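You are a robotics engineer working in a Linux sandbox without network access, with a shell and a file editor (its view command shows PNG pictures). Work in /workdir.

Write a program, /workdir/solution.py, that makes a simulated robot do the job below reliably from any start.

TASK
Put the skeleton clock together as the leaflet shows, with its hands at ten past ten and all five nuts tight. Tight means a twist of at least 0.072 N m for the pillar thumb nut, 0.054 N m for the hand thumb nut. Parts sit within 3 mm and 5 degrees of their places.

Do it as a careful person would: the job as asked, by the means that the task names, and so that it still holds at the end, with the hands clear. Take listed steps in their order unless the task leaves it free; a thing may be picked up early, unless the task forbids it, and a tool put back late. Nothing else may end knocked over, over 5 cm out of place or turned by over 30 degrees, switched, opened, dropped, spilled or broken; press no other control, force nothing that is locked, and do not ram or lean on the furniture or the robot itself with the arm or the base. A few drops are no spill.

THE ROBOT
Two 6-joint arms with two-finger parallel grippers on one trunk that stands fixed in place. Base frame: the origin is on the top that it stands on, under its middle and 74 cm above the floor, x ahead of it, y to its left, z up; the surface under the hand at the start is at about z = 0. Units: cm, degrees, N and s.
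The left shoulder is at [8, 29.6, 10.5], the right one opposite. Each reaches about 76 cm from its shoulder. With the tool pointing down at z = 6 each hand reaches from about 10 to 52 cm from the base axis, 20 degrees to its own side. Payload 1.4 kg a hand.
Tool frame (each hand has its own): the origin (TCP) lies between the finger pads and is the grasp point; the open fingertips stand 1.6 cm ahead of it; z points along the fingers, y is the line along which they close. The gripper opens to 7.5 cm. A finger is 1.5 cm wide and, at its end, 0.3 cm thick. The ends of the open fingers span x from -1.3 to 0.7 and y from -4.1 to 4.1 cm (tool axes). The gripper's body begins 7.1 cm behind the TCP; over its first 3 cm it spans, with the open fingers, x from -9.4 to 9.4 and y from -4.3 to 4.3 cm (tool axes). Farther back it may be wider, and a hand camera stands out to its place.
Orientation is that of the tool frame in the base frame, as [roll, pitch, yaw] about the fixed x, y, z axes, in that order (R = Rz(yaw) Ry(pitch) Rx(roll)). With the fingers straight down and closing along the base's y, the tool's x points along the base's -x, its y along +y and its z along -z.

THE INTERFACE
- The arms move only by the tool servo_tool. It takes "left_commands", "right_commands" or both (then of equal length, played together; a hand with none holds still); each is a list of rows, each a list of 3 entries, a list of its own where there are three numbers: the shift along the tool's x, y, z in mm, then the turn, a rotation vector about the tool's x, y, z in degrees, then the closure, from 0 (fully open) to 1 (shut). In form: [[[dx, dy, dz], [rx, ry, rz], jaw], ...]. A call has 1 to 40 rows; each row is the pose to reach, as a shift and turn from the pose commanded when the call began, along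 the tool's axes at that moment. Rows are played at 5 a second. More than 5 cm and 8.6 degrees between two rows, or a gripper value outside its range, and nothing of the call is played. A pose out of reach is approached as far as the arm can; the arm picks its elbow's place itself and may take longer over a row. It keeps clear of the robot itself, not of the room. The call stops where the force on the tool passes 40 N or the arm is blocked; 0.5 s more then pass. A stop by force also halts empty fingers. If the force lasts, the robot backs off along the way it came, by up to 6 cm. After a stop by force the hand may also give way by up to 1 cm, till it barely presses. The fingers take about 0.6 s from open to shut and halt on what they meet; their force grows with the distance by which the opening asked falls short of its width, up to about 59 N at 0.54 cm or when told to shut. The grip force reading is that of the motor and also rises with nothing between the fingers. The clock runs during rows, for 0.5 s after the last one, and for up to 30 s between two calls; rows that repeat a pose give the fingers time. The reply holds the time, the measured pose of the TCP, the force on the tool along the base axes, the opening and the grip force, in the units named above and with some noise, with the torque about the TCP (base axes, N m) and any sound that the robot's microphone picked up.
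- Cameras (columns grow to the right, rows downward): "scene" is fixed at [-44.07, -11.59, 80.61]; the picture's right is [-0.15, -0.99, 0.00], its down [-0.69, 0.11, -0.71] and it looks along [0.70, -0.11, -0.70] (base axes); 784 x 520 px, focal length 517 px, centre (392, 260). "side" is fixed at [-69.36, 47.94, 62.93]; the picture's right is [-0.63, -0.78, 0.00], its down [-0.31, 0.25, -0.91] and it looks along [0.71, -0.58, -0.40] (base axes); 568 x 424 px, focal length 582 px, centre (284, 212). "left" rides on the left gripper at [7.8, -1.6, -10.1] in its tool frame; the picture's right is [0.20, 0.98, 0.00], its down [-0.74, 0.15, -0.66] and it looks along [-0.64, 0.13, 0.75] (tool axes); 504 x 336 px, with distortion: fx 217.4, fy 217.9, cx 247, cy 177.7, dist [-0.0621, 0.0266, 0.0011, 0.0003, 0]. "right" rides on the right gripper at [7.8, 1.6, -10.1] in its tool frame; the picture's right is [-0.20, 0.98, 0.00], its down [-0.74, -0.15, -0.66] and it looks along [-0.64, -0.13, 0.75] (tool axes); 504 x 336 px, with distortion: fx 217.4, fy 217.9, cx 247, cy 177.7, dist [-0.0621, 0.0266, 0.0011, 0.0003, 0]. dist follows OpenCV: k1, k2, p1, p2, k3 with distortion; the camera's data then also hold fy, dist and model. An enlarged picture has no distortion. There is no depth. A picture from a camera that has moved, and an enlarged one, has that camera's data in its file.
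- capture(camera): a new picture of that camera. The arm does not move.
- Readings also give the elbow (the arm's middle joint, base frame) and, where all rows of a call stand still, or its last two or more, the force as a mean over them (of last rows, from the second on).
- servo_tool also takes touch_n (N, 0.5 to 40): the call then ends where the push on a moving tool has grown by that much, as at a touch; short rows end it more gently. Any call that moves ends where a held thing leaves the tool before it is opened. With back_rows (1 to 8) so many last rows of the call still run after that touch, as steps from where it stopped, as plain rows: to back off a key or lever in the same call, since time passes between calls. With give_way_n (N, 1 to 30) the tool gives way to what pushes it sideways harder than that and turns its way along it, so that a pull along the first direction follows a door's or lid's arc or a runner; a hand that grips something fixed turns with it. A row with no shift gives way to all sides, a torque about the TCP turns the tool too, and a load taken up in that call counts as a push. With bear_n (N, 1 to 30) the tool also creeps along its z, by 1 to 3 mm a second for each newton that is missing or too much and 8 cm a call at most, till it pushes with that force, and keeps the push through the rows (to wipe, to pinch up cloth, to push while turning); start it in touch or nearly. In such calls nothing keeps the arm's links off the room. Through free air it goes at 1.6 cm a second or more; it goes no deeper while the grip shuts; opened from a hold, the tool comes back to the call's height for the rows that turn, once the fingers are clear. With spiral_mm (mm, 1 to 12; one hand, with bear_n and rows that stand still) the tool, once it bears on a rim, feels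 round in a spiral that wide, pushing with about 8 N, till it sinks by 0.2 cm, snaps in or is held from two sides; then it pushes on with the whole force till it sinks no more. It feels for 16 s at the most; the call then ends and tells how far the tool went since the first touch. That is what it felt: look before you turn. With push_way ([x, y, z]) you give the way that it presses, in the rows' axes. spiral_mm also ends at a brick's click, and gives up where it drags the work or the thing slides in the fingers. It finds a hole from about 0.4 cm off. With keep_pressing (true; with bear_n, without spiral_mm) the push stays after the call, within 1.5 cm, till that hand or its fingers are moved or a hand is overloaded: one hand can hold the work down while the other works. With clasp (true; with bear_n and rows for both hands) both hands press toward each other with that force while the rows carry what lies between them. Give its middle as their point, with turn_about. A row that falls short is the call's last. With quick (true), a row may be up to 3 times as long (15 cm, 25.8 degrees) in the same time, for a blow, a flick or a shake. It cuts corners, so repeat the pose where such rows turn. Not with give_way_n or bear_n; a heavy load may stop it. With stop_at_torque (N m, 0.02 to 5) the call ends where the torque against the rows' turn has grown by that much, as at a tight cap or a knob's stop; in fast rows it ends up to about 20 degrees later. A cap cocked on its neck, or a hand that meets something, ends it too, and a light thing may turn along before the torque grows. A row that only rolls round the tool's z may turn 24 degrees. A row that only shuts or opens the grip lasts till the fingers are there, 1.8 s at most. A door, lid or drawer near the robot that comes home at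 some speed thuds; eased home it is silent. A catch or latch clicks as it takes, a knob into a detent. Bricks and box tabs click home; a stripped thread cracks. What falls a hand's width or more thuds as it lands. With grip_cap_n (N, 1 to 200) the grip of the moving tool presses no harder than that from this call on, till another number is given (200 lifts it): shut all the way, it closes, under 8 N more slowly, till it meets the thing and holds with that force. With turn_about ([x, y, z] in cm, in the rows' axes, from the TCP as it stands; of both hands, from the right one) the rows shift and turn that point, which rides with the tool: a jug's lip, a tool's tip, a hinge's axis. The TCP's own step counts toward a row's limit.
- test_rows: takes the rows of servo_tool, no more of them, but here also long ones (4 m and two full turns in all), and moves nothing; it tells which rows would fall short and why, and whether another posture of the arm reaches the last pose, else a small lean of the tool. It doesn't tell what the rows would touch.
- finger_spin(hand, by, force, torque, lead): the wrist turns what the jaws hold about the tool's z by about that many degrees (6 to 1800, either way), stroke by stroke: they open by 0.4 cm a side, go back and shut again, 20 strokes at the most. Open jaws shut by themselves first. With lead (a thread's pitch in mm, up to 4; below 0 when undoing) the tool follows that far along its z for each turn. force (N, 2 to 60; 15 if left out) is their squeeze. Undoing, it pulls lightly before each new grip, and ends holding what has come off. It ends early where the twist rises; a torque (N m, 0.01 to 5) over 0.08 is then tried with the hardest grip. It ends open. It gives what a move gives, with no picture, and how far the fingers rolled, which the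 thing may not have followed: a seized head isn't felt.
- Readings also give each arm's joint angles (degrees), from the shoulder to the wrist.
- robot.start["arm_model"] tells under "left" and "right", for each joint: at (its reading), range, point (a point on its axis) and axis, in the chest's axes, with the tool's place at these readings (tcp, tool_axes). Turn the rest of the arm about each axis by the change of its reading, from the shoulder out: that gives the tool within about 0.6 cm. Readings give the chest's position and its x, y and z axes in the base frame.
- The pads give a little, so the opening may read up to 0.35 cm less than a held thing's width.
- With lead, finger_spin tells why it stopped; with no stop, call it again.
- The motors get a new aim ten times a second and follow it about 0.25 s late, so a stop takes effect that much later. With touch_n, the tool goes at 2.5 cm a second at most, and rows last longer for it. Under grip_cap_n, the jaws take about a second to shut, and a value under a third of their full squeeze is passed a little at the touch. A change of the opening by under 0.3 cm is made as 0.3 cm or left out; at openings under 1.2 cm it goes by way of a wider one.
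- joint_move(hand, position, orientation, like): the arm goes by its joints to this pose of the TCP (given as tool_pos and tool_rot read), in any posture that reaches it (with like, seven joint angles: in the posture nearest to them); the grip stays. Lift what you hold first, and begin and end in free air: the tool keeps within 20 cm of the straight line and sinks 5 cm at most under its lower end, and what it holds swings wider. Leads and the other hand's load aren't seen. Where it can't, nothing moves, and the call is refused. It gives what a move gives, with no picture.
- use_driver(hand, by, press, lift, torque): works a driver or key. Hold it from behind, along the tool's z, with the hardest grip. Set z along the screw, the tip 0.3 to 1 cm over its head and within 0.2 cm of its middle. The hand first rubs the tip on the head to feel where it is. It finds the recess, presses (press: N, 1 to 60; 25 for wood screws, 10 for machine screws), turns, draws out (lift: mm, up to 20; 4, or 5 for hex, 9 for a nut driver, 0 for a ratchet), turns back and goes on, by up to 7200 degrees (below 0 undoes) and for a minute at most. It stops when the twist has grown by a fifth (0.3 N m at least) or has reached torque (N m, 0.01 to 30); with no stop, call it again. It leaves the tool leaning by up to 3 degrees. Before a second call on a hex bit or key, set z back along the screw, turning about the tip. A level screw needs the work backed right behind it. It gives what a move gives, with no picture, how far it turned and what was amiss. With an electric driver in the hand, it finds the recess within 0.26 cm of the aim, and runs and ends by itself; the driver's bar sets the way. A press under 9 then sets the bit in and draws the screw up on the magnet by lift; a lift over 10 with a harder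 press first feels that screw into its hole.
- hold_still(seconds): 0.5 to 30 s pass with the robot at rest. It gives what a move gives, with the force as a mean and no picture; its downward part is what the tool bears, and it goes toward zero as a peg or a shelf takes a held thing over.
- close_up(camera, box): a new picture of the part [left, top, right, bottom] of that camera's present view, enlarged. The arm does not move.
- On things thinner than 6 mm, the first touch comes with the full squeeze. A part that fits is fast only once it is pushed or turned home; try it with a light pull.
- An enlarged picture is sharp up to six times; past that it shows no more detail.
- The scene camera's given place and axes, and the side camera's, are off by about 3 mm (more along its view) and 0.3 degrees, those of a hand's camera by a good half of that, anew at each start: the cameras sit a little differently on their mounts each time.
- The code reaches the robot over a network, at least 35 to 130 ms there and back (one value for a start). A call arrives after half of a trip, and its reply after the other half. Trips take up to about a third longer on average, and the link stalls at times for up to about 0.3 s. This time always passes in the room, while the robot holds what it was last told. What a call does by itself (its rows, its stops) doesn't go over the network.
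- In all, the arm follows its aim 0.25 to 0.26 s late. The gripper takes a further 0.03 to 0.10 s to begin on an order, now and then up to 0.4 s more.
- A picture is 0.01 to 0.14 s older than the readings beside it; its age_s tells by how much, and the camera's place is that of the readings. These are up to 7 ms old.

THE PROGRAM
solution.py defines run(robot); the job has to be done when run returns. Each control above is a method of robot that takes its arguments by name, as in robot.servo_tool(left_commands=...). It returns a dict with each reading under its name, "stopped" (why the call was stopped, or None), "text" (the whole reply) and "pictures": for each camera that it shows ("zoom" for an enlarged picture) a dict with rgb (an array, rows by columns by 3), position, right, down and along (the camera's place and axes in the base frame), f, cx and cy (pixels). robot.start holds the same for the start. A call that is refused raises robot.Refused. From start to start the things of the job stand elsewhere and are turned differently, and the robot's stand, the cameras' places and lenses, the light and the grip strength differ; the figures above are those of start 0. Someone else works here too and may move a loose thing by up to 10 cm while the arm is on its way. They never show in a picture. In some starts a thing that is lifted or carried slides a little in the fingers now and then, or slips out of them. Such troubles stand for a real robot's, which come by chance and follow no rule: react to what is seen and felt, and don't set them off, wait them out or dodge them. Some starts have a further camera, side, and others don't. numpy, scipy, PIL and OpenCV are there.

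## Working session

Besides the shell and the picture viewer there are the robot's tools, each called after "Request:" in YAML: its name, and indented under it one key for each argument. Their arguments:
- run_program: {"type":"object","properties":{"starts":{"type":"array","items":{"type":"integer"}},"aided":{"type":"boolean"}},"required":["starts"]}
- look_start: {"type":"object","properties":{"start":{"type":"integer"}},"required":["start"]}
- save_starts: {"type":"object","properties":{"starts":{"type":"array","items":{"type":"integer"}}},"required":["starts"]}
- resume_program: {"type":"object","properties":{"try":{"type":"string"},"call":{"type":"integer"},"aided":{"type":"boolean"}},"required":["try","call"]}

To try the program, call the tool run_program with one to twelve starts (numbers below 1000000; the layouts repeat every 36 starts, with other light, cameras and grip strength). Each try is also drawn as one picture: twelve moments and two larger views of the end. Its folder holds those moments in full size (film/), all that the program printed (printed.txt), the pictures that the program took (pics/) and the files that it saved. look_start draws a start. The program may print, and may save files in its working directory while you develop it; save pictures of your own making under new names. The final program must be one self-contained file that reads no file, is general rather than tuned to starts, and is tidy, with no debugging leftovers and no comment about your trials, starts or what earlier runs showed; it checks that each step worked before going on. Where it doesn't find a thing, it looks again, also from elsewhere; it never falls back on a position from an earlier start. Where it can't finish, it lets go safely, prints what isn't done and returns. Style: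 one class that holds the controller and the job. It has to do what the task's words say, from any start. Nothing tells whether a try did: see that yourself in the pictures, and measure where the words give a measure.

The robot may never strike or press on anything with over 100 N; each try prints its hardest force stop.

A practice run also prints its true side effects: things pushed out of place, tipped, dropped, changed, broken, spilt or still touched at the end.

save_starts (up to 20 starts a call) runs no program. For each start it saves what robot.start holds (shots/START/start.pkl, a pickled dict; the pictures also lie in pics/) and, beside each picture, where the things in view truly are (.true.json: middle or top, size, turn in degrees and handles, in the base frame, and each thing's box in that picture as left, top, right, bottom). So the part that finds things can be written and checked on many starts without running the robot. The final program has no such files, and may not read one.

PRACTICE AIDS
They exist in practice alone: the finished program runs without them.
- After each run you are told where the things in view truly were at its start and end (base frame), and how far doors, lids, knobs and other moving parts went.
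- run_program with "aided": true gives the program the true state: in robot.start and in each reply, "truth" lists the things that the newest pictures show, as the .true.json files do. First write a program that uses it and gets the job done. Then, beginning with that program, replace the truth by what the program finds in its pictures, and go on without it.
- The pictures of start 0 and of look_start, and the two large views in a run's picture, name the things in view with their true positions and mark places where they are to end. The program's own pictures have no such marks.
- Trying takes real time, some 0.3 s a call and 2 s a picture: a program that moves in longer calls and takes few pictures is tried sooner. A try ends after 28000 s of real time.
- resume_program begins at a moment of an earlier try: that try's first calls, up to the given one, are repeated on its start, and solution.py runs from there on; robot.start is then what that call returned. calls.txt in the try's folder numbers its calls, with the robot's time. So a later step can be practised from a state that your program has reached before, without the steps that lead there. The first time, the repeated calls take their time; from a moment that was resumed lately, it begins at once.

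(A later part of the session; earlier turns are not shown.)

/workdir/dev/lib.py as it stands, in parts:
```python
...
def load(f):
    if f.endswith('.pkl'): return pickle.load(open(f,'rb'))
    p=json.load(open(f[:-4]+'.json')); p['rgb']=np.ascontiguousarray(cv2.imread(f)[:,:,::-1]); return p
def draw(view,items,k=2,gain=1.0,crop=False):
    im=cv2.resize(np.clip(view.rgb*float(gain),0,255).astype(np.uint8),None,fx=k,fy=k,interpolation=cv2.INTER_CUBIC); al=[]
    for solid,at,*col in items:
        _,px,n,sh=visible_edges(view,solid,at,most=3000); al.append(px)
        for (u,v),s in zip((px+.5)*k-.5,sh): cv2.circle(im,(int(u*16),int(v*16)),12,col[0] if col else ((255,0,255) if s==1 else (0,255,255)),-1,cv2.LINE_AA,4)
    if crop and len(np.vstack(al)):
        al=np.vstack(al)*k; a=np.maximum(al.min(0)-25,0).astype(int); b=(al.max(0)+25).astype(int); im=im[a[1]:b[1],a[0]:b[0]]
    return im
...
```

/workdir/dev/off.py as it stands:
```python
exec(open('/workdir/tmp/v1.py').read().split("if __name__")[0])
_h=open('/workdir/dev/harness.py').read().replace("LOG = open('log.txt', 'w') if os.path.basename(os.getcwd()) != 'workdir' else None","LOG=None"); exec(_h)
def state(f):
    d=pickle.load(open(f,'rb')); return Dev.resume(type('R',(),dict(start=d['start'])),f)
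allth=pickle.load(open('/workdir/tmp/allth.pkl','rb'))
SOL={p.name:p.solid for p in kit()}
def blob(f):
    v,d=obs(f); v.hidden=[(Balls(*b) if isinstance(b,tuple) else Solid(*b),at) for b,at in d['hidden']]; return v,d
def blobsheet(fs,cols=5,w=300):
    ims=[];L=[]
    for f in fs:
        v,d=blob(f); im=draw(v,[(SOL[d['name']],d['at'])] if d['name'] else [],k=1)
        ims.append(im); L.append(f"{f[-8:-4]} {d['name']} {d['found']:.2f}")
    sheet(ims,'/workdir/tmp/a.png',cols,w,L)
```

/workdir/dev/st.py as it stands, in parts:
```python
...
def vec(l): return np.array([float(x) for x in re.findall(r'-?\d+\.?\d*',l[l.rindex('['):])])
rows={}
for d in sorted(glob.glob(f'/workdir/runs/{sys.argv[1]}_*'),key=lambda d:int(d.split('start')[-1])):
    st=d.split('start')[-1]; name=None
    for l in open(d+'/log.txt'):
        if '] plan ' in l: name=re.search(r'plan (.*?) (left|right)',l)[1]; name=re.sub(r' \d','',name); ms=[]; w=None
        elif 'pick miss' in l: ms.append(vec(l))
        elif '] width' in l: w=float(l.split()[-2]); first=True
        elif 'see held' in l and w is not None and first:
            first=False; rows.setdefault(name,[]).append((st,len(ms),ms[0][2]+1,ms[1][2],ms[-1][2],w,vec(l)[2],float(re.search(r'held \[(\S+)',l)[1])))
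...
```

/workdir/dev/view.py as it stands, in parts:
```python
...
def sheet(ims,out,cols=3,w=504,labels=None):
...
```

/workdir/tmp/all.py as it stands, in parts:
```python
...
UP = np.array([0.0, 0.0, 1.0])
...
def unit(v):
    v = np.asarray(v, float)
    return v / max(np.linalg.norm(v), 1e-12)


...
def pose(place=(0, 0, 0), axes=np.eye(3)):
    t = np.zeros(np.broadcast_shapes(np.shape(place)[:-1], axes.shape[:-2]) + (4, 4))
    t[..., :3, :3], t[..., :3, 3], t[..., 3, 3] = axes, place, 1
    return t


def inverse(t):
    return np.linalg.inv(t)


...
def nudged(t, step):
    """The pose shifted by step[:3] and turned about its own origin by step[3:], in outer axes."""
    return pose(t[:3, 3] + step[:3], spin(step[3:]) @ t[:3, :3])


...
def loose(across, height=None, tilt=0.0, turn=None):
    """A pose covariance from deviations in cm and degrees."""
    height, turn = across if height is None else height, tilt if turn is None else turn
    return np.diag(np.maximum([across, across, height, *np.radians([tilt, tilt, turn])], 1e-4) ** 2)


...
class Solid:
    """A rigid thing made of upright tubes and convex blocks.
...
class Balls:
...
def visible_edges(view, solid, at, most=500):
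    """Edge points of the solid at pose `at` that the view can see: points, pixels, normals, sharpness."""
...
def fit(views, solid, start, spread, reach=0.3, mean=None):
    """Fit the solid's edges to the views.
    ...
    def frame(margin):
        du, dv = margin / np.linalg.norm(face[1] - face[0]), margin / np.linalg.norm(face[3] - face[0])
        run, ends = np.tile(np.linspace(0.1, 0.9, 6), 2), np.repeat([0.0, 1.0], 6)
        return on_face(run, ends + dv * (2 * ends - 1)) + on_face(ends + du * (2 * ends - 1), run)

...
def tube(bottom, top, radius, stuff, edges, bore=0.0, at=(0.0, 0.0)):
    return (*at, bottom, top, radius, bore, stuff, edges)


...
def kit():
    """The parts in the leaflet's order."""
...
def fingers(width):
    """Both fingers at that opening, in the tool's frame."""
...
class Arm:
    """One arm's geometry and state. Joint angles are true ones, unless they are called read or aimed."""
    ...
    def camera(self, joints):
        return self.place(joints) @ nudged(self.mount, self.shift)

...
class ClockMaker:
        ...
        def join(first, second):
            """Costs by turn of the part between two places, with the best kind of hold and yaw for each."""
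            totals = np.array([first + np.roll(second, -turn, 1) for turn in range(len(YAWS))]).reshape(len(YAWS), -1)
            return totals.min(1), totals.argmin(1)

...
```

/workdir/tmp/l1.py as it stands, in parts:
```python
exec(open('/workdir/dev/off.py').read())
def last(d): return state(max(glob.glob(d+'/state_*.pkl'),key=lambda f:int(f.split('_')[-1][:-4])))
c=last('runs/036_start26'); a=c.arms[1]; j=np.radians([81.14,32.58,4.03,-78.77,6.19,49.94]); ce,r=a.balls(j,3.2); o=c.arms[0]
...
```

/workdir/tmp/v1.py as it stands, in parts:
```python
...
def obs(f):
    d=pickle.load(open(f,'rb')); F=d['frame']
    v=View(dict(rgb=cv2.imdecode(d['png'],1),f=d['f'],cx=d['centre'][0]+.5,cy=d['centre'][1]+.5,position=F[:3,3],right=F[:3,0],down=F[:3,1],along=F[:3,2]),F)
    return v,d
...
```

View /workdir/tmp/a.png

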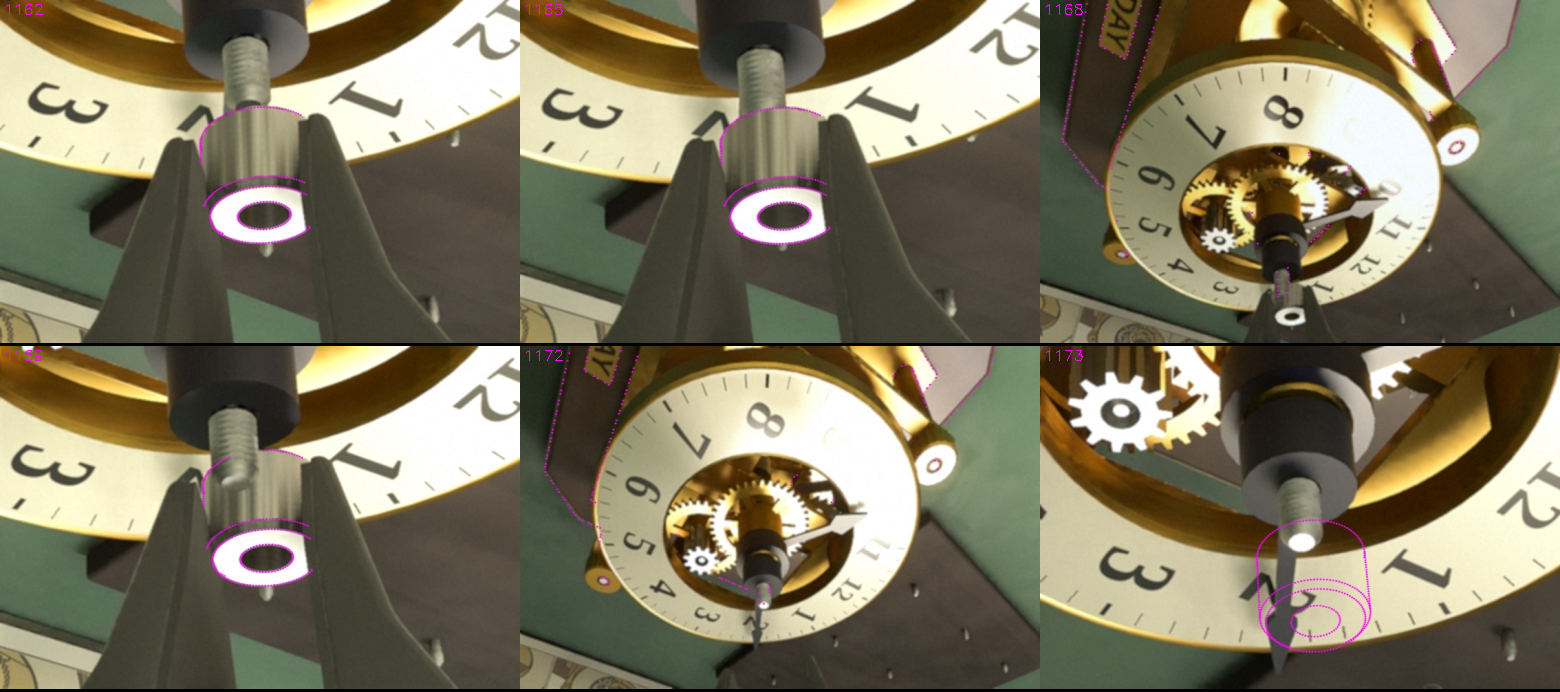

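```bash
cd /workdir; cat tmp/v1.py | head -40; cat > tmp/h1.py <<'EOF'
exec(open('/workdir/dev/off.py').read())
import glob,re,sys
K={p.name:p for p in kit()}
rows=[]
for run in sorted(glob.glob('runs/036_start*')):
    part=None; seq=[]; lastb=None
    for l in open(run+'/log.txt'):
        m=re.match(r'\[(\d+) t\d+ c\d+\]\s+(.*)',l)
        if not m: continue
        n,t=int(m[1]),m[2]
        if t.startswith('plan'): part=re.match(r'plan (.*?) (left|right)',t)[1]; seq=[]; lastb=None; first=None
        elif t.startswith('see board'): lastb=n
        elif t.startswith('see held'):
            if lastb and lastb==n-1: seq.append((lastb,n))
            elif first is None: first=n
        elif t.startswith('RESULT'):
            rows.append((run,part,first,list(seq),t)); seq=[]
pickle.dump(rows,open('tmp/h1.pkl','wb'))
for run,part,first,seq,t in sorted(rows,key=lambda r:list(K).index(r[1])):
    out=[]
    for b,h in seq:
        db,dh=[pickle.load(open(f'{run}/o/{k:04d}.pkl','rb')) for k in (b,h)]
        cam=inverse(db['at'])@db['frame']; rel=cam@inverse(dh['frame'])@dh['at']
        off=rel[:3,3]-K[part].seat[:3,3]; ray=unit(rel[:3,3]-cam[:3,3]); a=unit(ray*[1,1,0]); s=np.cross(UP,a)
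        out.append((off@a,off@s,off[2]))
    print(run[9:].ljust(8),part.ljust(14),'view',round(np.degrees(np.arccos(-ray[2]))),len(seq),'gate',round(K[part].gates[0],2),' | '.join('%.2f %.2f %.2f'%o for o in out[1:][-4:]), 'None' in t and 'LOST' or '')
EOF
python3 tmp/h1.py
```

```text
exec(open('/workdir/dev/lib.py').read())
def obs(f):
    d=pickle.load(open(f,'rb')); F=d['frame']
    v=View(dict(rgb=cv2.imdecode(d['png'],1),f=d['f'],cx=d['centre'][0]+.5,cy=d['centre'][1]+.5,position=F[:3,3],right=F[:3,0],down=F[:3,1],along=F[:3,2]),F)
    return v,d
if __name__=='__main__':
    ims=[]
    for n,S in ((285,CANNON),(299,CANNON),(321,HOUR_WHEEL),(341,HOUR_WHEEL),(411,HOUR_HAND),(446,MINUTE_HAND)):
        v,d=obs(f'runs/025_start4/o/{n:04d}.pkl'); im=draw(v,[(S,d['at'])],k=2,gain=1.5,crop=True); print(im.shape,v.scale(d['at'][:3,3]))
        k=520/max(im.shape[:2]); im=cv2.resize(im,None,fx=k,fy=k); c=np.zeros((520,520,3),np.uint8); c[:im.shape[0],:im.shape[1]]=im; ims.append(c)
    save(np.vstack([np.hstack(ims[:3]),np.hstack(ims[3:])]))
start0   barrel         view 44 5 gate 2.6 0.05 -0.33 2.69 | -0.02 0.03 2.86 | -0.03 0.01 1.84 | -0.02 -0.06 0.03 
start16  barrel         view 37 5 gate 2.6 -0.28 -0.11 2.60 | 0.01 0.01 2.23 | -0.01 0.01 1.52 | -0.02 -0.03 -0.01 
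start26  barrel         view 44 5 gate 2.6 -0.43 0.06 2.61 | -0.03 -0.05 2.26 | -0.02 0.02 1.37 | -0.01 0.02 -0.01 
start3   barrel         view 37 5 gate 2.6 -0.28 0.01 2.61 | -0.00 0.06 2.38 | -0.01 0.05 1.39 | -0.03 0.00 0.01 
start33  barrel         view 38 6 gate 2.6 0.11 -0.12 2.87 | 0.01 0.03 2.98 | 0.04 0.04 1.97 | -0.00 -0.02 -0.00 
start5   barrel         view 45 5 gate 2.6 -0.40 -0.34 2.61 | 0.06 -0.06 2.63 | -0.02 0.00 1.64 | -0.01 0.01 -0.02 
start6   barrel         view 43 5 gate 2.6 -0.37 -0.18 2.58 | -0.02 0.11 2.75 | -0.02 0.02 1.78 | -0.06 -0.01 -0.02 
start7   barrel         view 36 4 gate 2.6 0.02 -0.01 2.76 | 0.03 0.04 1.79 | -0.03 0.05 -0.04 
start0   large wheel    view 43 5 gate 10.1 0.08 -0.19 10.44 | -0.05 0.05 10.33 | -0.06 0.02 9.69 | -0.03 0.03 0.04 
start16  large wheel    view 49 5 gate 10.1 -0.10 -0.04 10.00 | -0.03 0.11 10.30 | -0.10 0.01 9.51 | 0.00 0.01 0.16 
start26  large wheel    view 50 7 gate 10.1 -0.08 0.00 9.85 | -0.07 -0.00 9.45 | -0.01 -0.02 0.30 | 0.01 0.01 0.12 
start3   large wheel    view 42 5 gate 10.1 -0.16 -0.18 10.48 | 0.01 0.02 10.56 | -0.02 0.02 9.50 | -0.07 0.01 -0.04 
start33  large wheel    view 49 6 gate 10.1 0.24 -0.04 10.50 | -0.15 0.02 10.43 | -0.02 0.01 9.60 | -0.06 -0.01 -0.03 
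start5   large wheel    view 48 4 gate 10.1 -0.02 -0.02 9.73 | -0.04 0.02 8.83 | -0.01 0.04 0.02 
start6   large wheel    view 42 5 gate 10.1 0.03 -0.11 10.55 | -0.04 -0.03 10.51 | -0.05 0.02 9.57 | -0.06 -0.04 -0.03 
start7   large wheel    view 42 5 gate 10.1 -0.09 -0.20 10.77 | 0.02 0.10 10.46 | 0.02 0.05 9.58 | -0.05 0.05 -0.02 
start0   copper wheel   view 54 5 gate 2.6 0.06 -0.09 2.95 | 0.01 -0.08 3.02 | -0.05 -0.03 2.09 | -0.02 -0.01 -0.02 
start16  copper wheel   view 42 5 gate 2.6 -0.21 0.28 2.62 | -0.01 0.05 2.71 | -0.01 0.00 1.98 | -0.05 -0.01 0.00 
start26  copper wheel   view 48 5 gate 2.6 -0.09 -0.35 2.72 | 0.02 0.04 2.93 | -0.02 0.04 1.86 | -0.06 0.02 -0.00 
start3   copper wheel   view 35 4 gate 2.6 0.02 0.03 2.82 | -0.05 -0.02 2.02 | -0.08 -0.01 0.05 
start33  copper wheel   view 30 5 gate 2.6 0.29 -0.06 2.59 | -0.01 0.12 2.75 | -0.03 -0.04 1.79 | -0.02 -0.02 -0.02 
start5   copper wheel   view 41 5 gate 2.6 0.02 -0.30 2.68 | -0.05 -0.05 2.95 | -0.03 -0.02 1.91 | -0.06 0.02 0.02 
start6   copper wheel   view 35 4 gate 2.6 -0.09 -0.01 2.72 | -0.04 0.04 1.75 | -0.05 0.01 -0.03 
start7   copper wheel   view 34 5 gate 2.6 0.28 0.00 3.07 | 0.11 0.05 3.01 | -0.05 0.05 1.88 | -0.08 0.03 0.04 
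start0   anchor         view 34 5 gate 2.6 -0.03 -0.29 2.86 | -0.08 0.04 2.94 | -0.03 0.03 2.00 | -0.01 0.03 0.02 
start16  anchor         view 46 5 gate 2.6 -0.21 0.16 2.70 | -0.04 -0.04 2.91 | -0.01 0.00 2.17 | 0.03 0.00 0.00 
start26  anchor         view 47 5 gate 2.6 -0.05 -0.31 2.66 | -0.05 -0.05 2.97 | -0.00 -0.02 2.02 | -0.05 0.04 0.14 
start3   anchor         view 34 5 gate 2.6 -0.09 0.14 2.82 | -0.11 0.04 2.71 | -0.01 0.04 1.90 | -0.08 -0.00 0.03 
start33  anchor         view 34 6 gate 2.6 0.08 0.09 3.07 | -0.01 0.02 2.19 | 0.02 0.00 0.21 | 0.09 -0.00 0.09 
start5   anchor         view 39 6 gate 2.6 -0.02 0.03 2.97 | -0.01 0.03 2.43 | -0.04 0.02 2.23 | -0.04 0.00 0.04 
start6   anchor         view 40 5 gate 2.6 -0.27 -0.13 2.66 | -0.02 0.02 2.87 | 0.01 -0.03 1.99 | -0.10 -0.02 0.00 
start7   anchor         view 47 5 gate 2.6 -0.15 -0.08 3.08 | -0.04 -0.04 3.11 | -0.01 -0.00 2.14 | -0.05 -0.05 0.04 
start0   escape wheel   view 40 4 gate 2.6 -0.04 -0.03 3.10 | -0.05 0.02 2.07 | -0.09 0.02 0.03 
start26  escape wheel   view 41 5 gate 2.6 0.05 -0.13 2.79 | 0.07 0.08 3.14 | -0.04 0.04 2.22 | -0.01 -0.02 0.01 
start33  escape wheel   view 47 7 gate 2.6 0.07 -0.15 3.02 | -0.02 -0.06 2.86 | -0.04 -0.04 1.87 | -0.06 -0.03 0.01 
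start6   escape wheel   view 53 7 gate 2.6 -0.25 0.02 2.76 | 0.01 0.00 3.00 | -0.10 0.00 1.75 | -0.06 -0.00 0.01 
start7   escape wheel   view 35 4 gate 2.6 -0.04 -0.08 3.05 | 0.04 0.02 2.16 | 0.05 0.02 0.03 
start26  front plate    view 55 8 gate 5.6 0.01 -0.00 4.53 | 0.01 -0.02 0.92 | -0.02 -0.05 0.19 | 0.01 -0.02 -0.05 
start33  front plate    view 48 7 gate 5.6 0.05 -0.08 4.93 | 0.02 -0.02 1.00 | -0.03 -0.07 0.13 | 0.03 -0.06 -0.03 
start6   front plate    view 40 7 gate 5.6 0.02 -0.08 4.97 | 0.03 -0.04 1.44 | 0.02 -0.04 0.64 | -0.03 0.03 -0.04 
start26  pillar nut 1   view 56 4 gate 0.9 -0.02 -0.04 1.88 | 0.02 0.01 0.81 | -0.02 0.01 0.46 
start33  pillar nut 1   view 48 6 gate 0.9 -0.13 0.06 1.11 | 0.12 -0.12 1.23 | 0.04 0.00 1.20 | -0.10 0.01 0.44 
start6   pillar nut 1   view 48 3 gate 0.9 -0.02 -0.04 1.25 | -0.11 -0.01 0.50 
start26  pillar nut 2   view 49 5 gate 0.9 0.23 -0.20 1.51 | 0.16 0.01 1.38 | -0.03 -0.03 1.37 | 0.01 -0.00 0.47 
start33  pillar nut 2   view 50 4 gate 0.9 0.05 -0.10 1.29 | -0.09 -0.04 1.10 | -0.10 -0.02 0.45 
start6   pillar nut 2   view 47 4 gate 0.9 0.10 0.02 1.39 | -0.03 0.00 1.20 | -0.14 -0.02 0.56 
start26  pillar nut 3   view 48 4 gate 0.9 -0.04 -0.18 1.40 | 0.00 -0.01 1.35 | -0.09 0.04 0.54 
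start33  pillar nut 3   view 48 11 gate 0.9 0.19 0.09 0.88 | 0.38 0.32 0.85 | 0.04 -0.09 1.25 | -0.12 -0.07 0.69 
start6   pillar nut 3   view 47 3 gate 0.9 0.03 -0.02 1.21 | -0.05 0.01 0.47 
start26  pillar nut 4   view 56 3 gate 0.9 -0.01 -0.06 1.04 | -0.01 0.01 0.45 
start33  pillar nut 4   view 47 4 gate 0.9 0.09 -0.08 1.31 | 0.05 0.06 1.41 | -0.04 0.02 0.46 
start6   pillar nut 4   view 40 3 gate 0.9 0.02 0.01 1.34 | -0.14 -0.01 0.58 
start33  minute wheel   view 48 8 gate 1.18 0.07 0.04 1.64 | 0.03 -0.09 0.94 | 0.05 -0.10 0.76 | -0.02 -0.10 -0.04 
start6   minute wheel   view 48 5 gate 1.18 0.15 -0.01 1.51 | -0.04 -0.01 1.45 | -0.10 -0.05 0.51 | -0.09 -0.05 -0.03 
start33  cannon pinion  view 45 7 gate 4.38 0.25 -0.07 5.07 | 0.12 -0.03 4.83 | -0.00 -0.08 3.91 | 0.01 -0.03 0.06 
start33  hour wheel     view 48 9 gate 3.88 0.10 0.16 2.43 | 0.15 0.15 2.19 | -0.10 0.04 1.51 | -0.10 -0.11 -0.08 
start33  dial           view 50 7 gate 1.0 -0.09 0.02 1.22 | -0.11 0.01 0.63 | -0.11 0.01 0.21 | -0.11 -0.01 0.03 
start33  hour hand      view 49 10 gate 2.48 0.10 0.14 0.66 | 0.18 0.06 0.65 | -0.11 0.14 0.28 | -0.05 0.10 0.03 
start33  minute hand    view 49 5 gate 1.68 -0.06 -0.12 1.82 | -0.04 -0.02 1.95 | -0.05 0.03 1.02 | -0.09 0.03 -0.04 
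start33  hand nut       view 56 4 gate 0.88 0.02 0.05 1.15 | 0.08 0.12 0.94 | 0.50 0.22 0.42 LOST
```

```bash
cd /workdir; cat dev/lib.py | head -70; cat > tmp/h2.py <<'EOF'
exec(open('/workdir/dev/off.py').read())
import glob,re,sys
KL=kit(); K={p.name:p for p in KL}
rows=pickle.load(open('tmp/h1.pkl','rb')); ims=[];L=[]
for run,part,first,seq,t in sorted(rows,key=lambda r:list(K).index(r[1])):
    p=K[part]
    if KL.index(p)<5: continue
    out=[]
    for j,(b,h) in enumerate(seq[:4]):
        db=pickle.load(open(f'{run}/o/{b:04d}.pkl','rb')); v,dh=obs(f'{run}/o/{h:04d}.pkl')
        board=dh['frame']@inverse(db['frame'])@db['at']
        st=pickle.load(open(sorted(glob.glob(run+'/state_*'))[0],'rb'))
        i=int(np.argmin([np.linalg.norm(Arm(n,st['start']).camera(q)[:3,3]-dh['frame'][:3,3]) for n,q in zip(('left','right'),dh['joints'])]))
        tool=dh['frame']@inverse(nudged(st['A'][i]['mount'],st['A'][i]['shift']))
        v.hidden=[(q.solid,board@q.seat) for q in KL[:KL.index(p)]]+[(p.solid,dh['at']),(fingers(dh['widths'][i]),tool)]
        top=p.seat[2,3]+p.gates[0]
        PIN=Solid([tube(-2.5,-0.05,0.2,'steel','Ts')]); at=board@pose((*p.seat[:2,3],top))
        if part=='dial': continue
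        n=len(visible_edges(v,PIN,at)[0])
        seen,cov,found=fit([v],PIN,at,loose(0.1,0.03,0.1),0.25)
        d=(seen-at)[:3,3]; ray=unit(at[:3,3]-v.frame[:3,3]); a=unit(ray*[1,1,0]); s=np.cross(UP,a)
        out.append('%.2f %.2f (%d %.2f)'%(d@a,d@s,n,found))
        if j<2 and '33' in run: ims.append(draw(v,[(PIN,seen)],k=1)); L.append(f'{h} {part}')
    print(run[9:].ljust(8),part.ljust(14),' | '.join(out))
sheet(ims,'tmp/a.png',5,330,L)
EOF
python3 tmp/h2.py
```

```text
import glob,pickle,sys,json,time
_src=''.join(open(_f).read() for _f in sorted(glob.glob('/workdir/src/*.py'))); open('/workdir/tmp/all.py','w').write(_src); exec(compile(_src,'/workdir/tmp/all.py','exec'))
sys.path.insert(0,'/workdir/dev'); from view import sheet
np.set_printoptions(precision=3,suppress=True,linewidth=170)
def load(f):
    if f.endswith('.pkl'): return pickle.load(open(f,'rb'))
    p=json.load(open(f[:-4]+'.json')); p['rgb']=np.ascontiguousarray(cv2.imread(f)[:,:,::-1]); return p
def draw(view,items,k=2,gain=1.0,crop=False):
    im=cv2.resize(np.clip(view.rgb*float(gain),0,255).astype(np.uint8),None,fx=k,fy=k,interpolation=cv2.INTER_CUBIC); al=[]
    for solid,at,*col in items:
        _,px,n,sh=visible_edges(view,solid,at,most=3000); al.append(px)
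        for (u,v),s in zip((px+.5)*k-.5,sh): cv2.circle(im,(int(u*16),int(v*16)),12,col[0] if col else ((255,0,255) if s==1 else (0,255,255)),-1,cv2.LINE_AA,4)
    if crop and len(np.vstack(al)):
        al=np.vstack(al)*k; a=np.maximum(al.min(0)-25,0).astype(int); b=(al.max(0)+25).astype(int); im=im[a[1]:b[1],a[0]:b[0]]
    return im
def save(im,f='/workdir/tmp/a.png'): cv2.imwrite(f,im[:,:,::-1])
def refine_dims(build,params,obs,free,iters=4,spread=None):
    """obs: list of [view,pose,cov]; bundle adjustment of named params."""
    for it in range(iters):
        S=build(params); H=np.eye(len(free))/0.2**2; g=np.zeros(len(free)); sc=[]
        Ss=[build({**params,k:params[k]+1e-4}) for k in free]
        for o in obs:
            view,at,cov=o[:3]
            at,_,s=fit([view],S,at,cov,reach=3/view.scale(at[:3,3]),mean=o[3] if len(o)>3 else None); o[1]=at; sc.append(s)
            eye=carry(inverse(at),view.frame[:3,3]); sp=max(3.0/view.scale(carry(at,S.middle)),S.radius/80)
            allp=S.outline(eye,sp)[0]; pts,px,n,sh=visible_edges(view,S,at,most=10000)
            from scipy.spatial import cKDTree
            idx=cKDTree(allp).query(pts)[1]
            pl,cl=edge_peaks(view,px,n,8); sig=np.where(sh<1,max(.05*view.scale(at[:3,3]),1),2.0 if it<iters/2 else 1.0)
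            lk=cl*np.exp(-.5*(pl/sig[:,None])**2); w=lk.sum(1); e=(lk*pl).sum(1)/(w+1e-9); w=sh*w/(w+.25)/sig**2
            Jp=[]
            for S2 in Ss:
                p2=S2.outline(eye,sp)[0]
                Jp.append(((view.project(carry(at,p2[idx]))-px)*n).sum(1)/1e-4 if len(p2)==len(allp) else np.zeros(len(px)))
            Jp=np.array(Jp).T
            Jx=np.array([((view.project(carry(nudged(at,np.eye(6)[i]*1e-4),pts))-px)*n).sum(1)/1e-4 for i in range(6)]).T
            Hxx=Jx.T@(Jx*w[:,None])+np.linalg.inv(cov); Hxp=Jx.T@(Jp*w[:,None]); K=np.linalg.solve(Hxx,Hxp)
            gx=Jx.T@(w*e)+(np.linalg.inv(cov)@gap(at,o[3]) if len(o)>3 else 0)
            H+=Jp.T@(Jp*w[:,None])-Hxp.T@K; g+=Jp.T@(w*e)-K.T@gx
        d=np.linalg.solve(H,g)
        for k,x in zip(free,d): params[k]+=x
        print('it',it,'score',np.mean(sc).round(3),'max step',np.abs(d).max().round(3))
    sd=np.sqrt(np.diag(np.linalg.inv(H)))
    print(', '.join(f'{k}={params[k]:.3f}'+(f'(±{s:.2f})' if s>.015 else '') for k,s in zip(free,sd)))
    return params
def tpose(t,mid=(0,0)):
    R=rz(np.radians(t['yaw'])); return pose(np.array([*t['centre'][:2],t['foot_top_z'][0]])-R@[*mid,0],R)
def obs_of(name):
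    out=[]
    for d in sorted(glob.glob('/workdir/runs/010_*')):
        for i,t in enumerate(pickle.load(open(d+'/truth.pkl','rb'))):
            if t['name']==name and t['tilt']<2:
                for c in('scene','side'):
                    try: out.append((View(load(f'{d}/{i:02d}_{c}.pkl')),t,d[-7:]+c))
                    except FileNotFoundError: pass
    return out
def rectify(v,T,half,z,k):
    a=np.arange(-half,half,1/k); X,Y=np.meshgrid(a,-a); px=v.project(carry(T,np.stack([X,Y,X*0+z],-1))).astype(np.float32)
    im=cv2.remap(v.rgb,px,None,cv2.INTER_CUBIC).copy()
    for g in range(-int(half),int(half)+1):
        for h in range(-int(half),int(half)+1): cv2.circle(im,(int((g+half)*k),int((half-h)*k)),2,(255,0,255) if g and h else (0,0,255),-1)
    return im
start26  front plate    -0.00 0.05 (42 0.59) | -0.01 -0.00 (26 0.58) | -0.01 -0.01 (24 0.58) | -0.01 0.01 (29 0.60)
start33  front plate    -0.01 -0.01 (31 0.75) | -0.01 -0.03 (14 0.60) | -0.01 -0.02 (15 0.70) | 0.00 0.00 (5 0.00)
start6   front plate    0.00 -0.00 (33 0.86) | 0.00 -0.00 (7 0.99) | 0.00 0.00 (6 0.00) | 0.00 0.00 (0 0.00)
start26  pillar nut 1   0.00 0.00 (0 0.00) | 0.02 -0.05 (81 0.65) | -0.02 0.07 (25 0.40) | -0.01 0.23 (18 0.42)
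start33  pillar nut 1   0.00 0.00 (0 0.00) | 0.00 -0.03 (34 0.44) | 0.00 -0.03 (28 0.27) | 0.01 0.01 (47 0.16)
start6   pillar nut 1   0.00 0.00 (0 0.00) | -0.02 -0.05 (34 0.51) | 0.00 0.00 (0 0.00)
start26  pillar nut 2   0.00 0.00 (0 0.00) | 0.04 -0.07 (83 0.52) | 0.06 -0.05 (68 0.49) | -0.02 -0.09 (47 0.55)
start33  pillar nut 2   0.00 0.00 (0 0.00) | 0.01 0.03 (51 0.37) | -0.01 0.02 (23 0.38) | -0.01 -0.25 (14 0.51)
start6   pillar nut 2   0.00 0.00 (0 0.00) | 0.01 -0.06 (64 0.52) | -0.04 -0.06 (38 0.40) | 0.02 0.04 (36 0.10)
start26  pillar nut 3   0.00 0.00 (0 0.00) | -0.02 -0.04 (50 0.43) | 0.00 -0.04 (45 0.43) | 0.00 -0.05 (34 0.11)
start33  pillar nut 3   0.00 0.00 (0 0.00) | -0.00 -0.10 (17 0.20) | -0.00 -0.02 (42 0.38) | -0.01 -0.01 (37 0.30)
start6   pillar nut 3   0.00 0.00 (0 0.00) | -0.07 -0.04 (38 0.50) | 0.00 -0.12 (37 0.13)
start26  pillar nut 4   0.00 0.00 (0 0.00) | 0.01 -0.06 (33 0.39) | 0.00 0.00 (1 0.00)
start33  pillar nut 4   0.00 0.00 (0 0.00) | 0.01 -0.01 (52 0.43) | 0.04 -0.02 (62 0.44) | 0.00 -0.12 (13 0.48)
start6   pillar nut 4   0.00 0.00 (0 0.00) | -0.00 -0.07 (26 0.43) | 0.00 0.00 (0 0.00)
start33  minute wheel   0.00 0.00 (0 0.00) | -0.03 0.11 (58 0.89) | -0.00 -0.07 (36 0.54) | -0.00 -0.15 (35 0.36)
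start6   minute wheel   -0.05 -0.05 (58 0.49) | 0.03 -0.03 (35 0.39) | 0.03 -0.03 (24 0.51) | 0.00 0.00 (0 0.00)
start33  cannon pinion  0.00 0.00 (0 0.00) | 0.01 -0.09 (39 0.50) | 0.01 -0.11 (39 0.52) | 0.02 -0.10 (79 0.45)
start33  hour wheel     0.00 0.00 (0 0.00) | -0.02 0.00 (55 0.43) | 0.04 0.02 (54 0.35) | -0.01 -0.02 (28 0.32)
start33  dial           
start33  hour hand      0.00 0.00 (0 0.00) | -0.01 -0.04 (76 0.21) | 0.02 -0.07 (76 0.20) | -0.01 0.02 (69 0.35)
start33  minute hand    0.00 0.00 (0 0.00) | 0.00 0.00 (49 0.25) | 0.01 0.01 (49 0.34) | -0.06 -0.03 (36 0.34)
start33  hand nut       0.00 0.00 (0 0.00) | 0.03 0.02 (69 0.31) | -0.00 0.03 (44 0.33) | 0.01 -0.10 (59 0.42)
```

View /workdir/tmp/a.png

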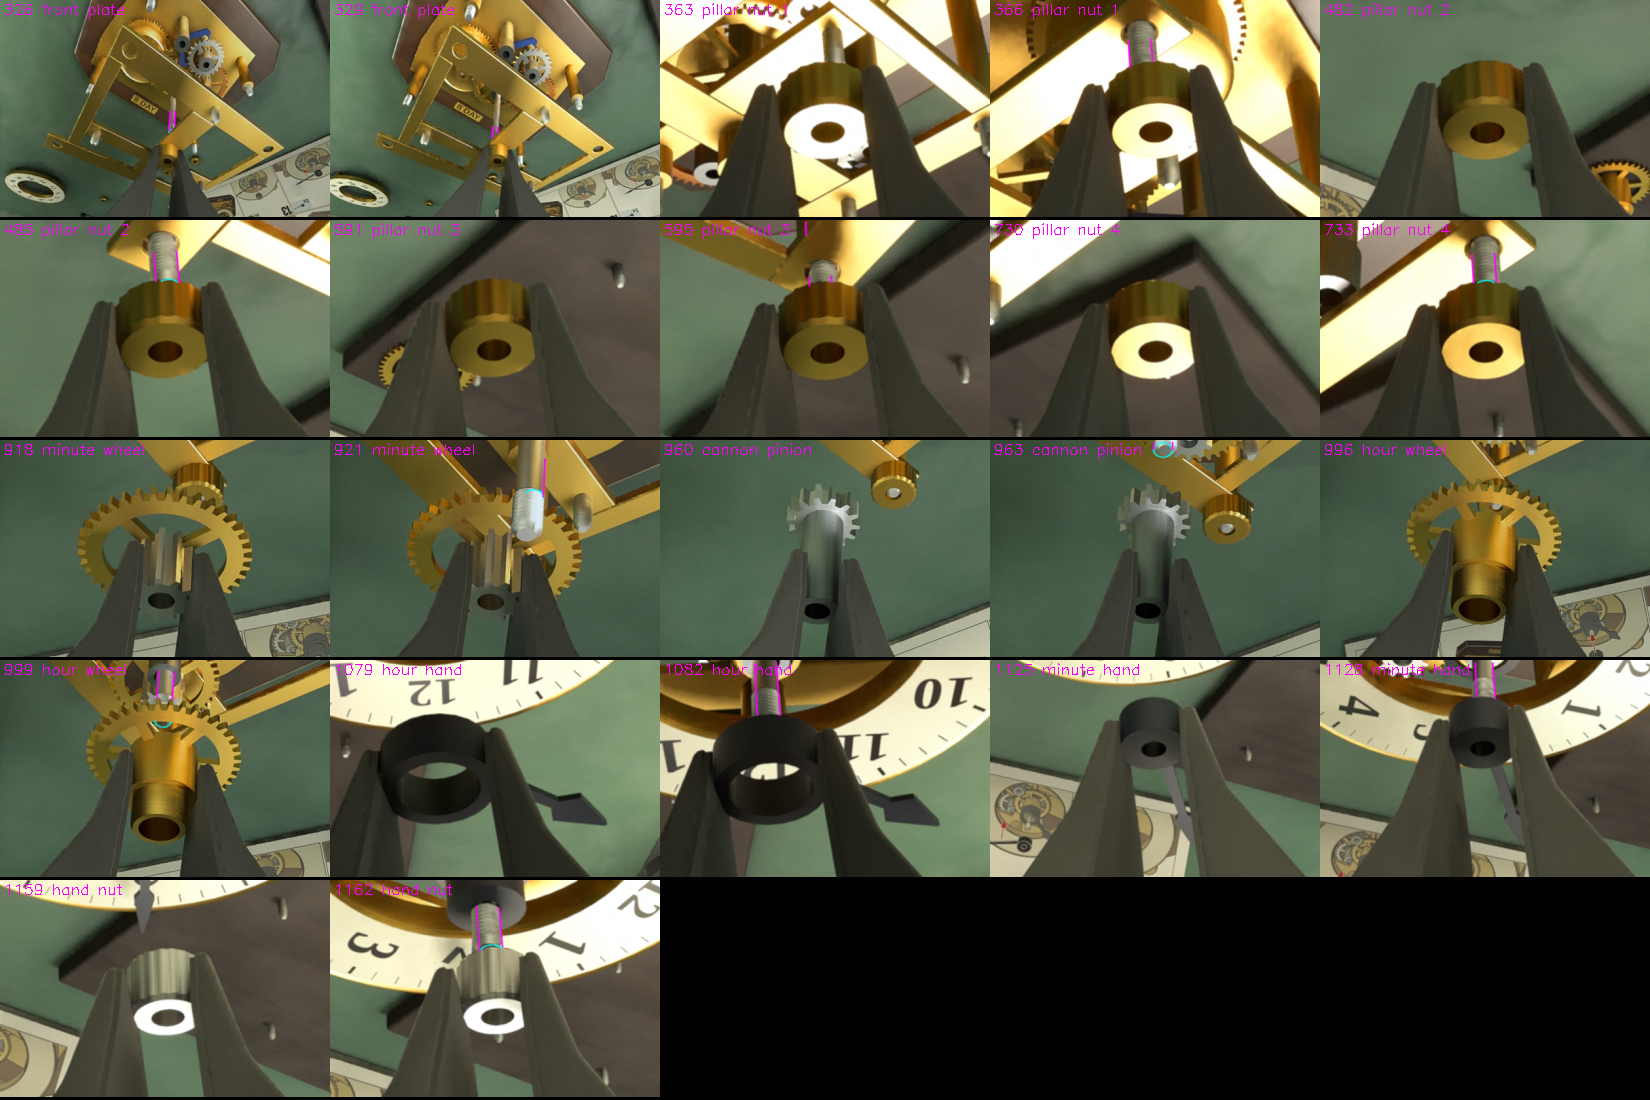

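```bash
cd /workdir; for r in runs/02[5-9]* runs/03[0-5]*; do f=$r/log.txt; [ -f $f ] || f=$r/printed.txt; if grep -q "hand nut" $f; then echo "== $r"; grep -n "hand nut" $f | head -3;  fi; done; grep -n "plan hand nut" -A 30 runs/02[5-9]*/log.txt runs/030*/log.txt | grep -E " off |RESULT|see held" | head -50
```

```text
== runs/027_start4
25:[457 t643 c5] plan hand nut right False [12.  0.  0.] 16.0 [ -8.18  15.05  21.68 -52.62  -1.87  -6.55] [ 78.48   6.81  31.68 -54.19   3.16  11.08]
26:[459 t650 c5]   see hand nut 0.65 [-0.71 -0.23  0.16 -0.33 -0.11 -0.02]
27:[461 t654 c5]   see hand nut 0.53 [-0.15  0.39 -0.09 -0.25 -0.04  0.33]
== runs/028_start4
1:[457 t643 c1] plan hand nut right True [23.29  0.79 11.77] 16.0 [ -8.18  15.05  21.68 -52.62  -1.87  -6.55] [ 60.6   12.22  -2.16 -25.95   1.03   3.39]
2:[459 t648 c1]   see hand nut 0.67 [-0.47 -0.35 -0.25  0.14  0.77 -0.03]
3:[461 t652 c1]   see hand nut 0.6 [ 0.    0.34 -0.09  0.37  0.05  0.3 ]
== runs/030_start4
1:[457 t643 c1] plan hand nut right True [23.29  0.79 11.77] 16.0 [ -8.18  15.05  21.68 -52.62  -1.87  -6.55] [ 60.6   12.22  -2.16 -25.95   1.03   3.39]
2:[459 t648 c1]   see hand nut 0.68 [-0.5  -0.34 -0.21 -0.03  0.83 -0.02]
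3:[461 t652 c1]   see hand nut 0.62 [ 0.01  0.33 -0.11  0.39  0.19  0.3 ]
== runs/031_start0
36:[38 t58 c6] hand nut None
== runs/031_start1
36:[38 t57 c6] hand nut None
== runs/031_start2
40:[43 t66 c7] hand nut None
== runs/031_start3
42:[46 t71 c9] hand nut None
== runs/033_start0
22:[48 t64 c11]   blob [ 8.4  -7.85] 9 hand nut 0.07 [ 7.58 -6.84  1.49] 0.05
24:[50 t64 c15]   blob [13.74 -2.58] 11 hand nut 0.06 [12.67 -2.37  1.48] 0.15
26:[52 t64 c17]   blob [ 18.64 -21.65] 21 hand nut 0.31 [ 17.04 -20.64   1.7 ] 80.0
== runs/034_start0
32:[66 t79 c14]   blob [ 52.74 -50.66] 70 hand nut 0.48 [ 52.55 -50.53   0.56] 0.39
60:[122 t127 c32]   blob [ 51.58 -51.73] 24 hand nut 0.41 [ 52.43 -51.38   0.5 ] 0.49
91:[151 t153 c39] hand nut (array([ 52.55, -50.53,   0.56]), 0, 0)
== runs/034_start20
37:[69 t76 c13]   blob [ 40.   -28.37] 68 hand nut 0.64 [ 39.97 -28.17   0.52] 0.53
139:[201 t192 c71] hand nut (array([ 39.97, -28.17,   0.52]), 1, 0)
== runs/034_start21
26:[52 t66 c8]   blob [24.78 40.95] 28 hand nut 0.12 [23.64 39.8   1.44] 0.13
43:[77 t89 c22]   blob [ 33.51 -25.93] 56 hand nut 0.65 [ 33.55 -25.69   0.49] 0.45
103:[164 t169 c45] hand nut (array([ 33.55, -25.69,   0.49]), 0, 0)
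== runs/034_start29
30:[56 t67 c12]   blob [ 47.73 -19.83] 83 hand nut 0.42 [ 47.89 -19.5    0.41] 0.74
39:[69 t80 c16]   blob [47.9  24.85] 18 hand nut 0.06 [46.44 24.92  1.49] 0.09
81:[135 t136 c46]   blob [ 48.92 -17.29] 58 hand nut 0.41 [ 48.99 -17.41   0.46] 0.74
== runs/034_start3
36:[65 t78 c10]   blob [31.8  25.14] 16 hand nut 0.03 [31.87 24.51  1.51] 0.07
50:[83 t88 c19]   blob [ 46.59 -29.99] 83 hand nut 0.48 [ 46.89 -29.66   0.32] 0.97
67:[116 t131 c31]   blob [ 49.12 -29.82] 14 hand nut 0.18 [ 50.14 -30.21   0.53] 0.4
== runs/034_start33
25:[51 t70 c10]   blob [ 57.68 -30.33] 73 hand nut 0.41 [ 57.48 -30.29   0.47] 0.41
58:[104 t115 c34]   blob [ 57.59 -31.01] 72 hand nut 0.54 [ 57.56 -30.96   0.5 ] 0.57
101:[176 t177 c62]   blob [ 54.69 -30.86] 70 hand nut 0.33 [ 54.75 -31.03   0.5 ] 0.61
== runs/034_start35
27:[54 t68 c7]   blob [25.44 37.12] 18 hand nut 0.09 [25.51 36.67  0.51] 0.08
43:[74 t78 c17]   blob [ 44.91 -17.36] 79 hand nut 0.37 [ 45.07 -17.2    0.55] 0.2
51:[86 t90 c23]   blob [ 44.49 -17.14] 67 hand nut 0.56 [ 44.52 -16.81   0.43] 0.44
== runs/034_start5
20:[46 t63 c7]   blob [ 46.67 -41.37] 60 hand nut 0.61 [ 46.75 -41.15   0.35] 1.32
59:[109 t126 c37]   blob [ 45.16 -41.51] 25 hand nut 0.36 [ 46.   -41.11   0.36] 0.59
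86:[166 t191 c52]   blob [43.95 -5.14] 26 hand nut 0.14 [43.63 -5.03  0.45] 0.26
== runs/034_start6
37:[67 t79 c18]   blob [ 48.41 -52.16] 82 hand nut 0.31 [ 48.63 -52.12   0.46] 0.94
48:[82 t92 c26]   blob [ 50.52 -52.66] 60 hand nut 0.38 [ 50.59 -52.47   0.62] 1.29
55:[97 t110 c32]   blob [ 49.68 -53.32] 71 hand nut 0.52 [ 50.03 -53.06   0.34] 1.06
== runs/035_start20
1:[6 t0 c0] layout 20 missing ['pillar nut 4', 'hand nut']
== runs/035_start3
1:[6 t0 c1] layout 3 missing ['pillar nut 4', 'hand nut']
== runs/035_start33
1:[6 t0 c0] layout 33 missing ['pillar nut 4', 'hand nut']
runs/028_start4/log.txt-8-[466 t660 c1]   see held 0.75 [ 0.18 -0.03  0.12 -0.31  0.09 -0.09]
runs/028_start4/log.txt-10-[469 t665 c2]   see held 0.92 [-0.   -0.01  0.    0.29 -0.22 -0.02]
runs/028_start4/log.txt-11-[469 t665 c2] off [-0.08  0.21  3.99  0.47  0.58 -0.38] [-1.2, -2.6, -1.5]
runs/028_start4/log.txt-13-[472 t669 c2]   see held 0.93 [-0.   -0.    0.    0.   -0.03 -0.01]
runs/028_start4/log.txt-14-[472 t669 c2] off [ 0.1   0.03  1.4  -0.1   0.35  0.16] [1.1, 1.9, 1.4]
runs/028_start4/log.txt-16-[475 t672 c2]   see held 0.92 [-0.   -0.    0.   -0.01 -0.03 -0.01]
runs/028_start4/log.txt-17-[475 t672 c2] off [-0.08 -0.03  1.36  0.02 -0.22 -0.2 ] [1.0, 3.8, 1.1]
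runs/028_start4/log.txt-19-[478 t674 c2]   see held 0.8 [ 0.01  0.   -0.01  0.03  0.11  0.03]
runs/028_start4/log.txt-20-[478 t674 c2] off [ 0.06 -0.04  0.75  0.58  0.08  0.11] [1.8, 1.6, 2.7]
runs/028_start4/log.txt-22-[482 t680 c2]   see held 0.79 [-0.    0.   -0.02  0.04  0.44  0.12]
runs/028_start4/log.txt-23-[482 t680 c2] off [ 0.08 -0.01  0.58 -0.13  0.12  0.24] [0.7, 1.7, 2.5]
runs/030_start4/log.txt-8-[466 t660 c1]   see held 0.74 [ 0.19 -0.03  0.1  -0.23  0.12 -0.07]
runs/030_start4/log.txt-10-[469 t665 c1]   see held 0.91 [ 0.    0.    0.    0.38 -0.26 -0.02]
runs/030_start4/log.txt-11-[469 t665 c1] off [-0.07  0.19  3.94  0.29  0.73  0.11] [-0.5, -3.1, -2.5]
runs/030_start4/log.txt-13-[472 t668 c1]   see held 0.92 [ 0.    0.   -0.    0.03 -0.09 -0.02]
runs/030_start4/log.txt-14-[472 t668 c1] off [ 0.02  0.05  1.44  0.1   0.08 -0.1 ] [1.9, 2.2, 1.3]
runs/030_start4/log.txt-16-[475 t670 c2]   see held 0.77 [ 0.    0.   -0.03 -0.43  0.33  0.04]
runs/030_start4/log.txt-17-[475 t670 c2] off [ 0.1  -0.03  0.61 -0.24 -0.26  0.15] [1.2, 3.4, 1.4]
```

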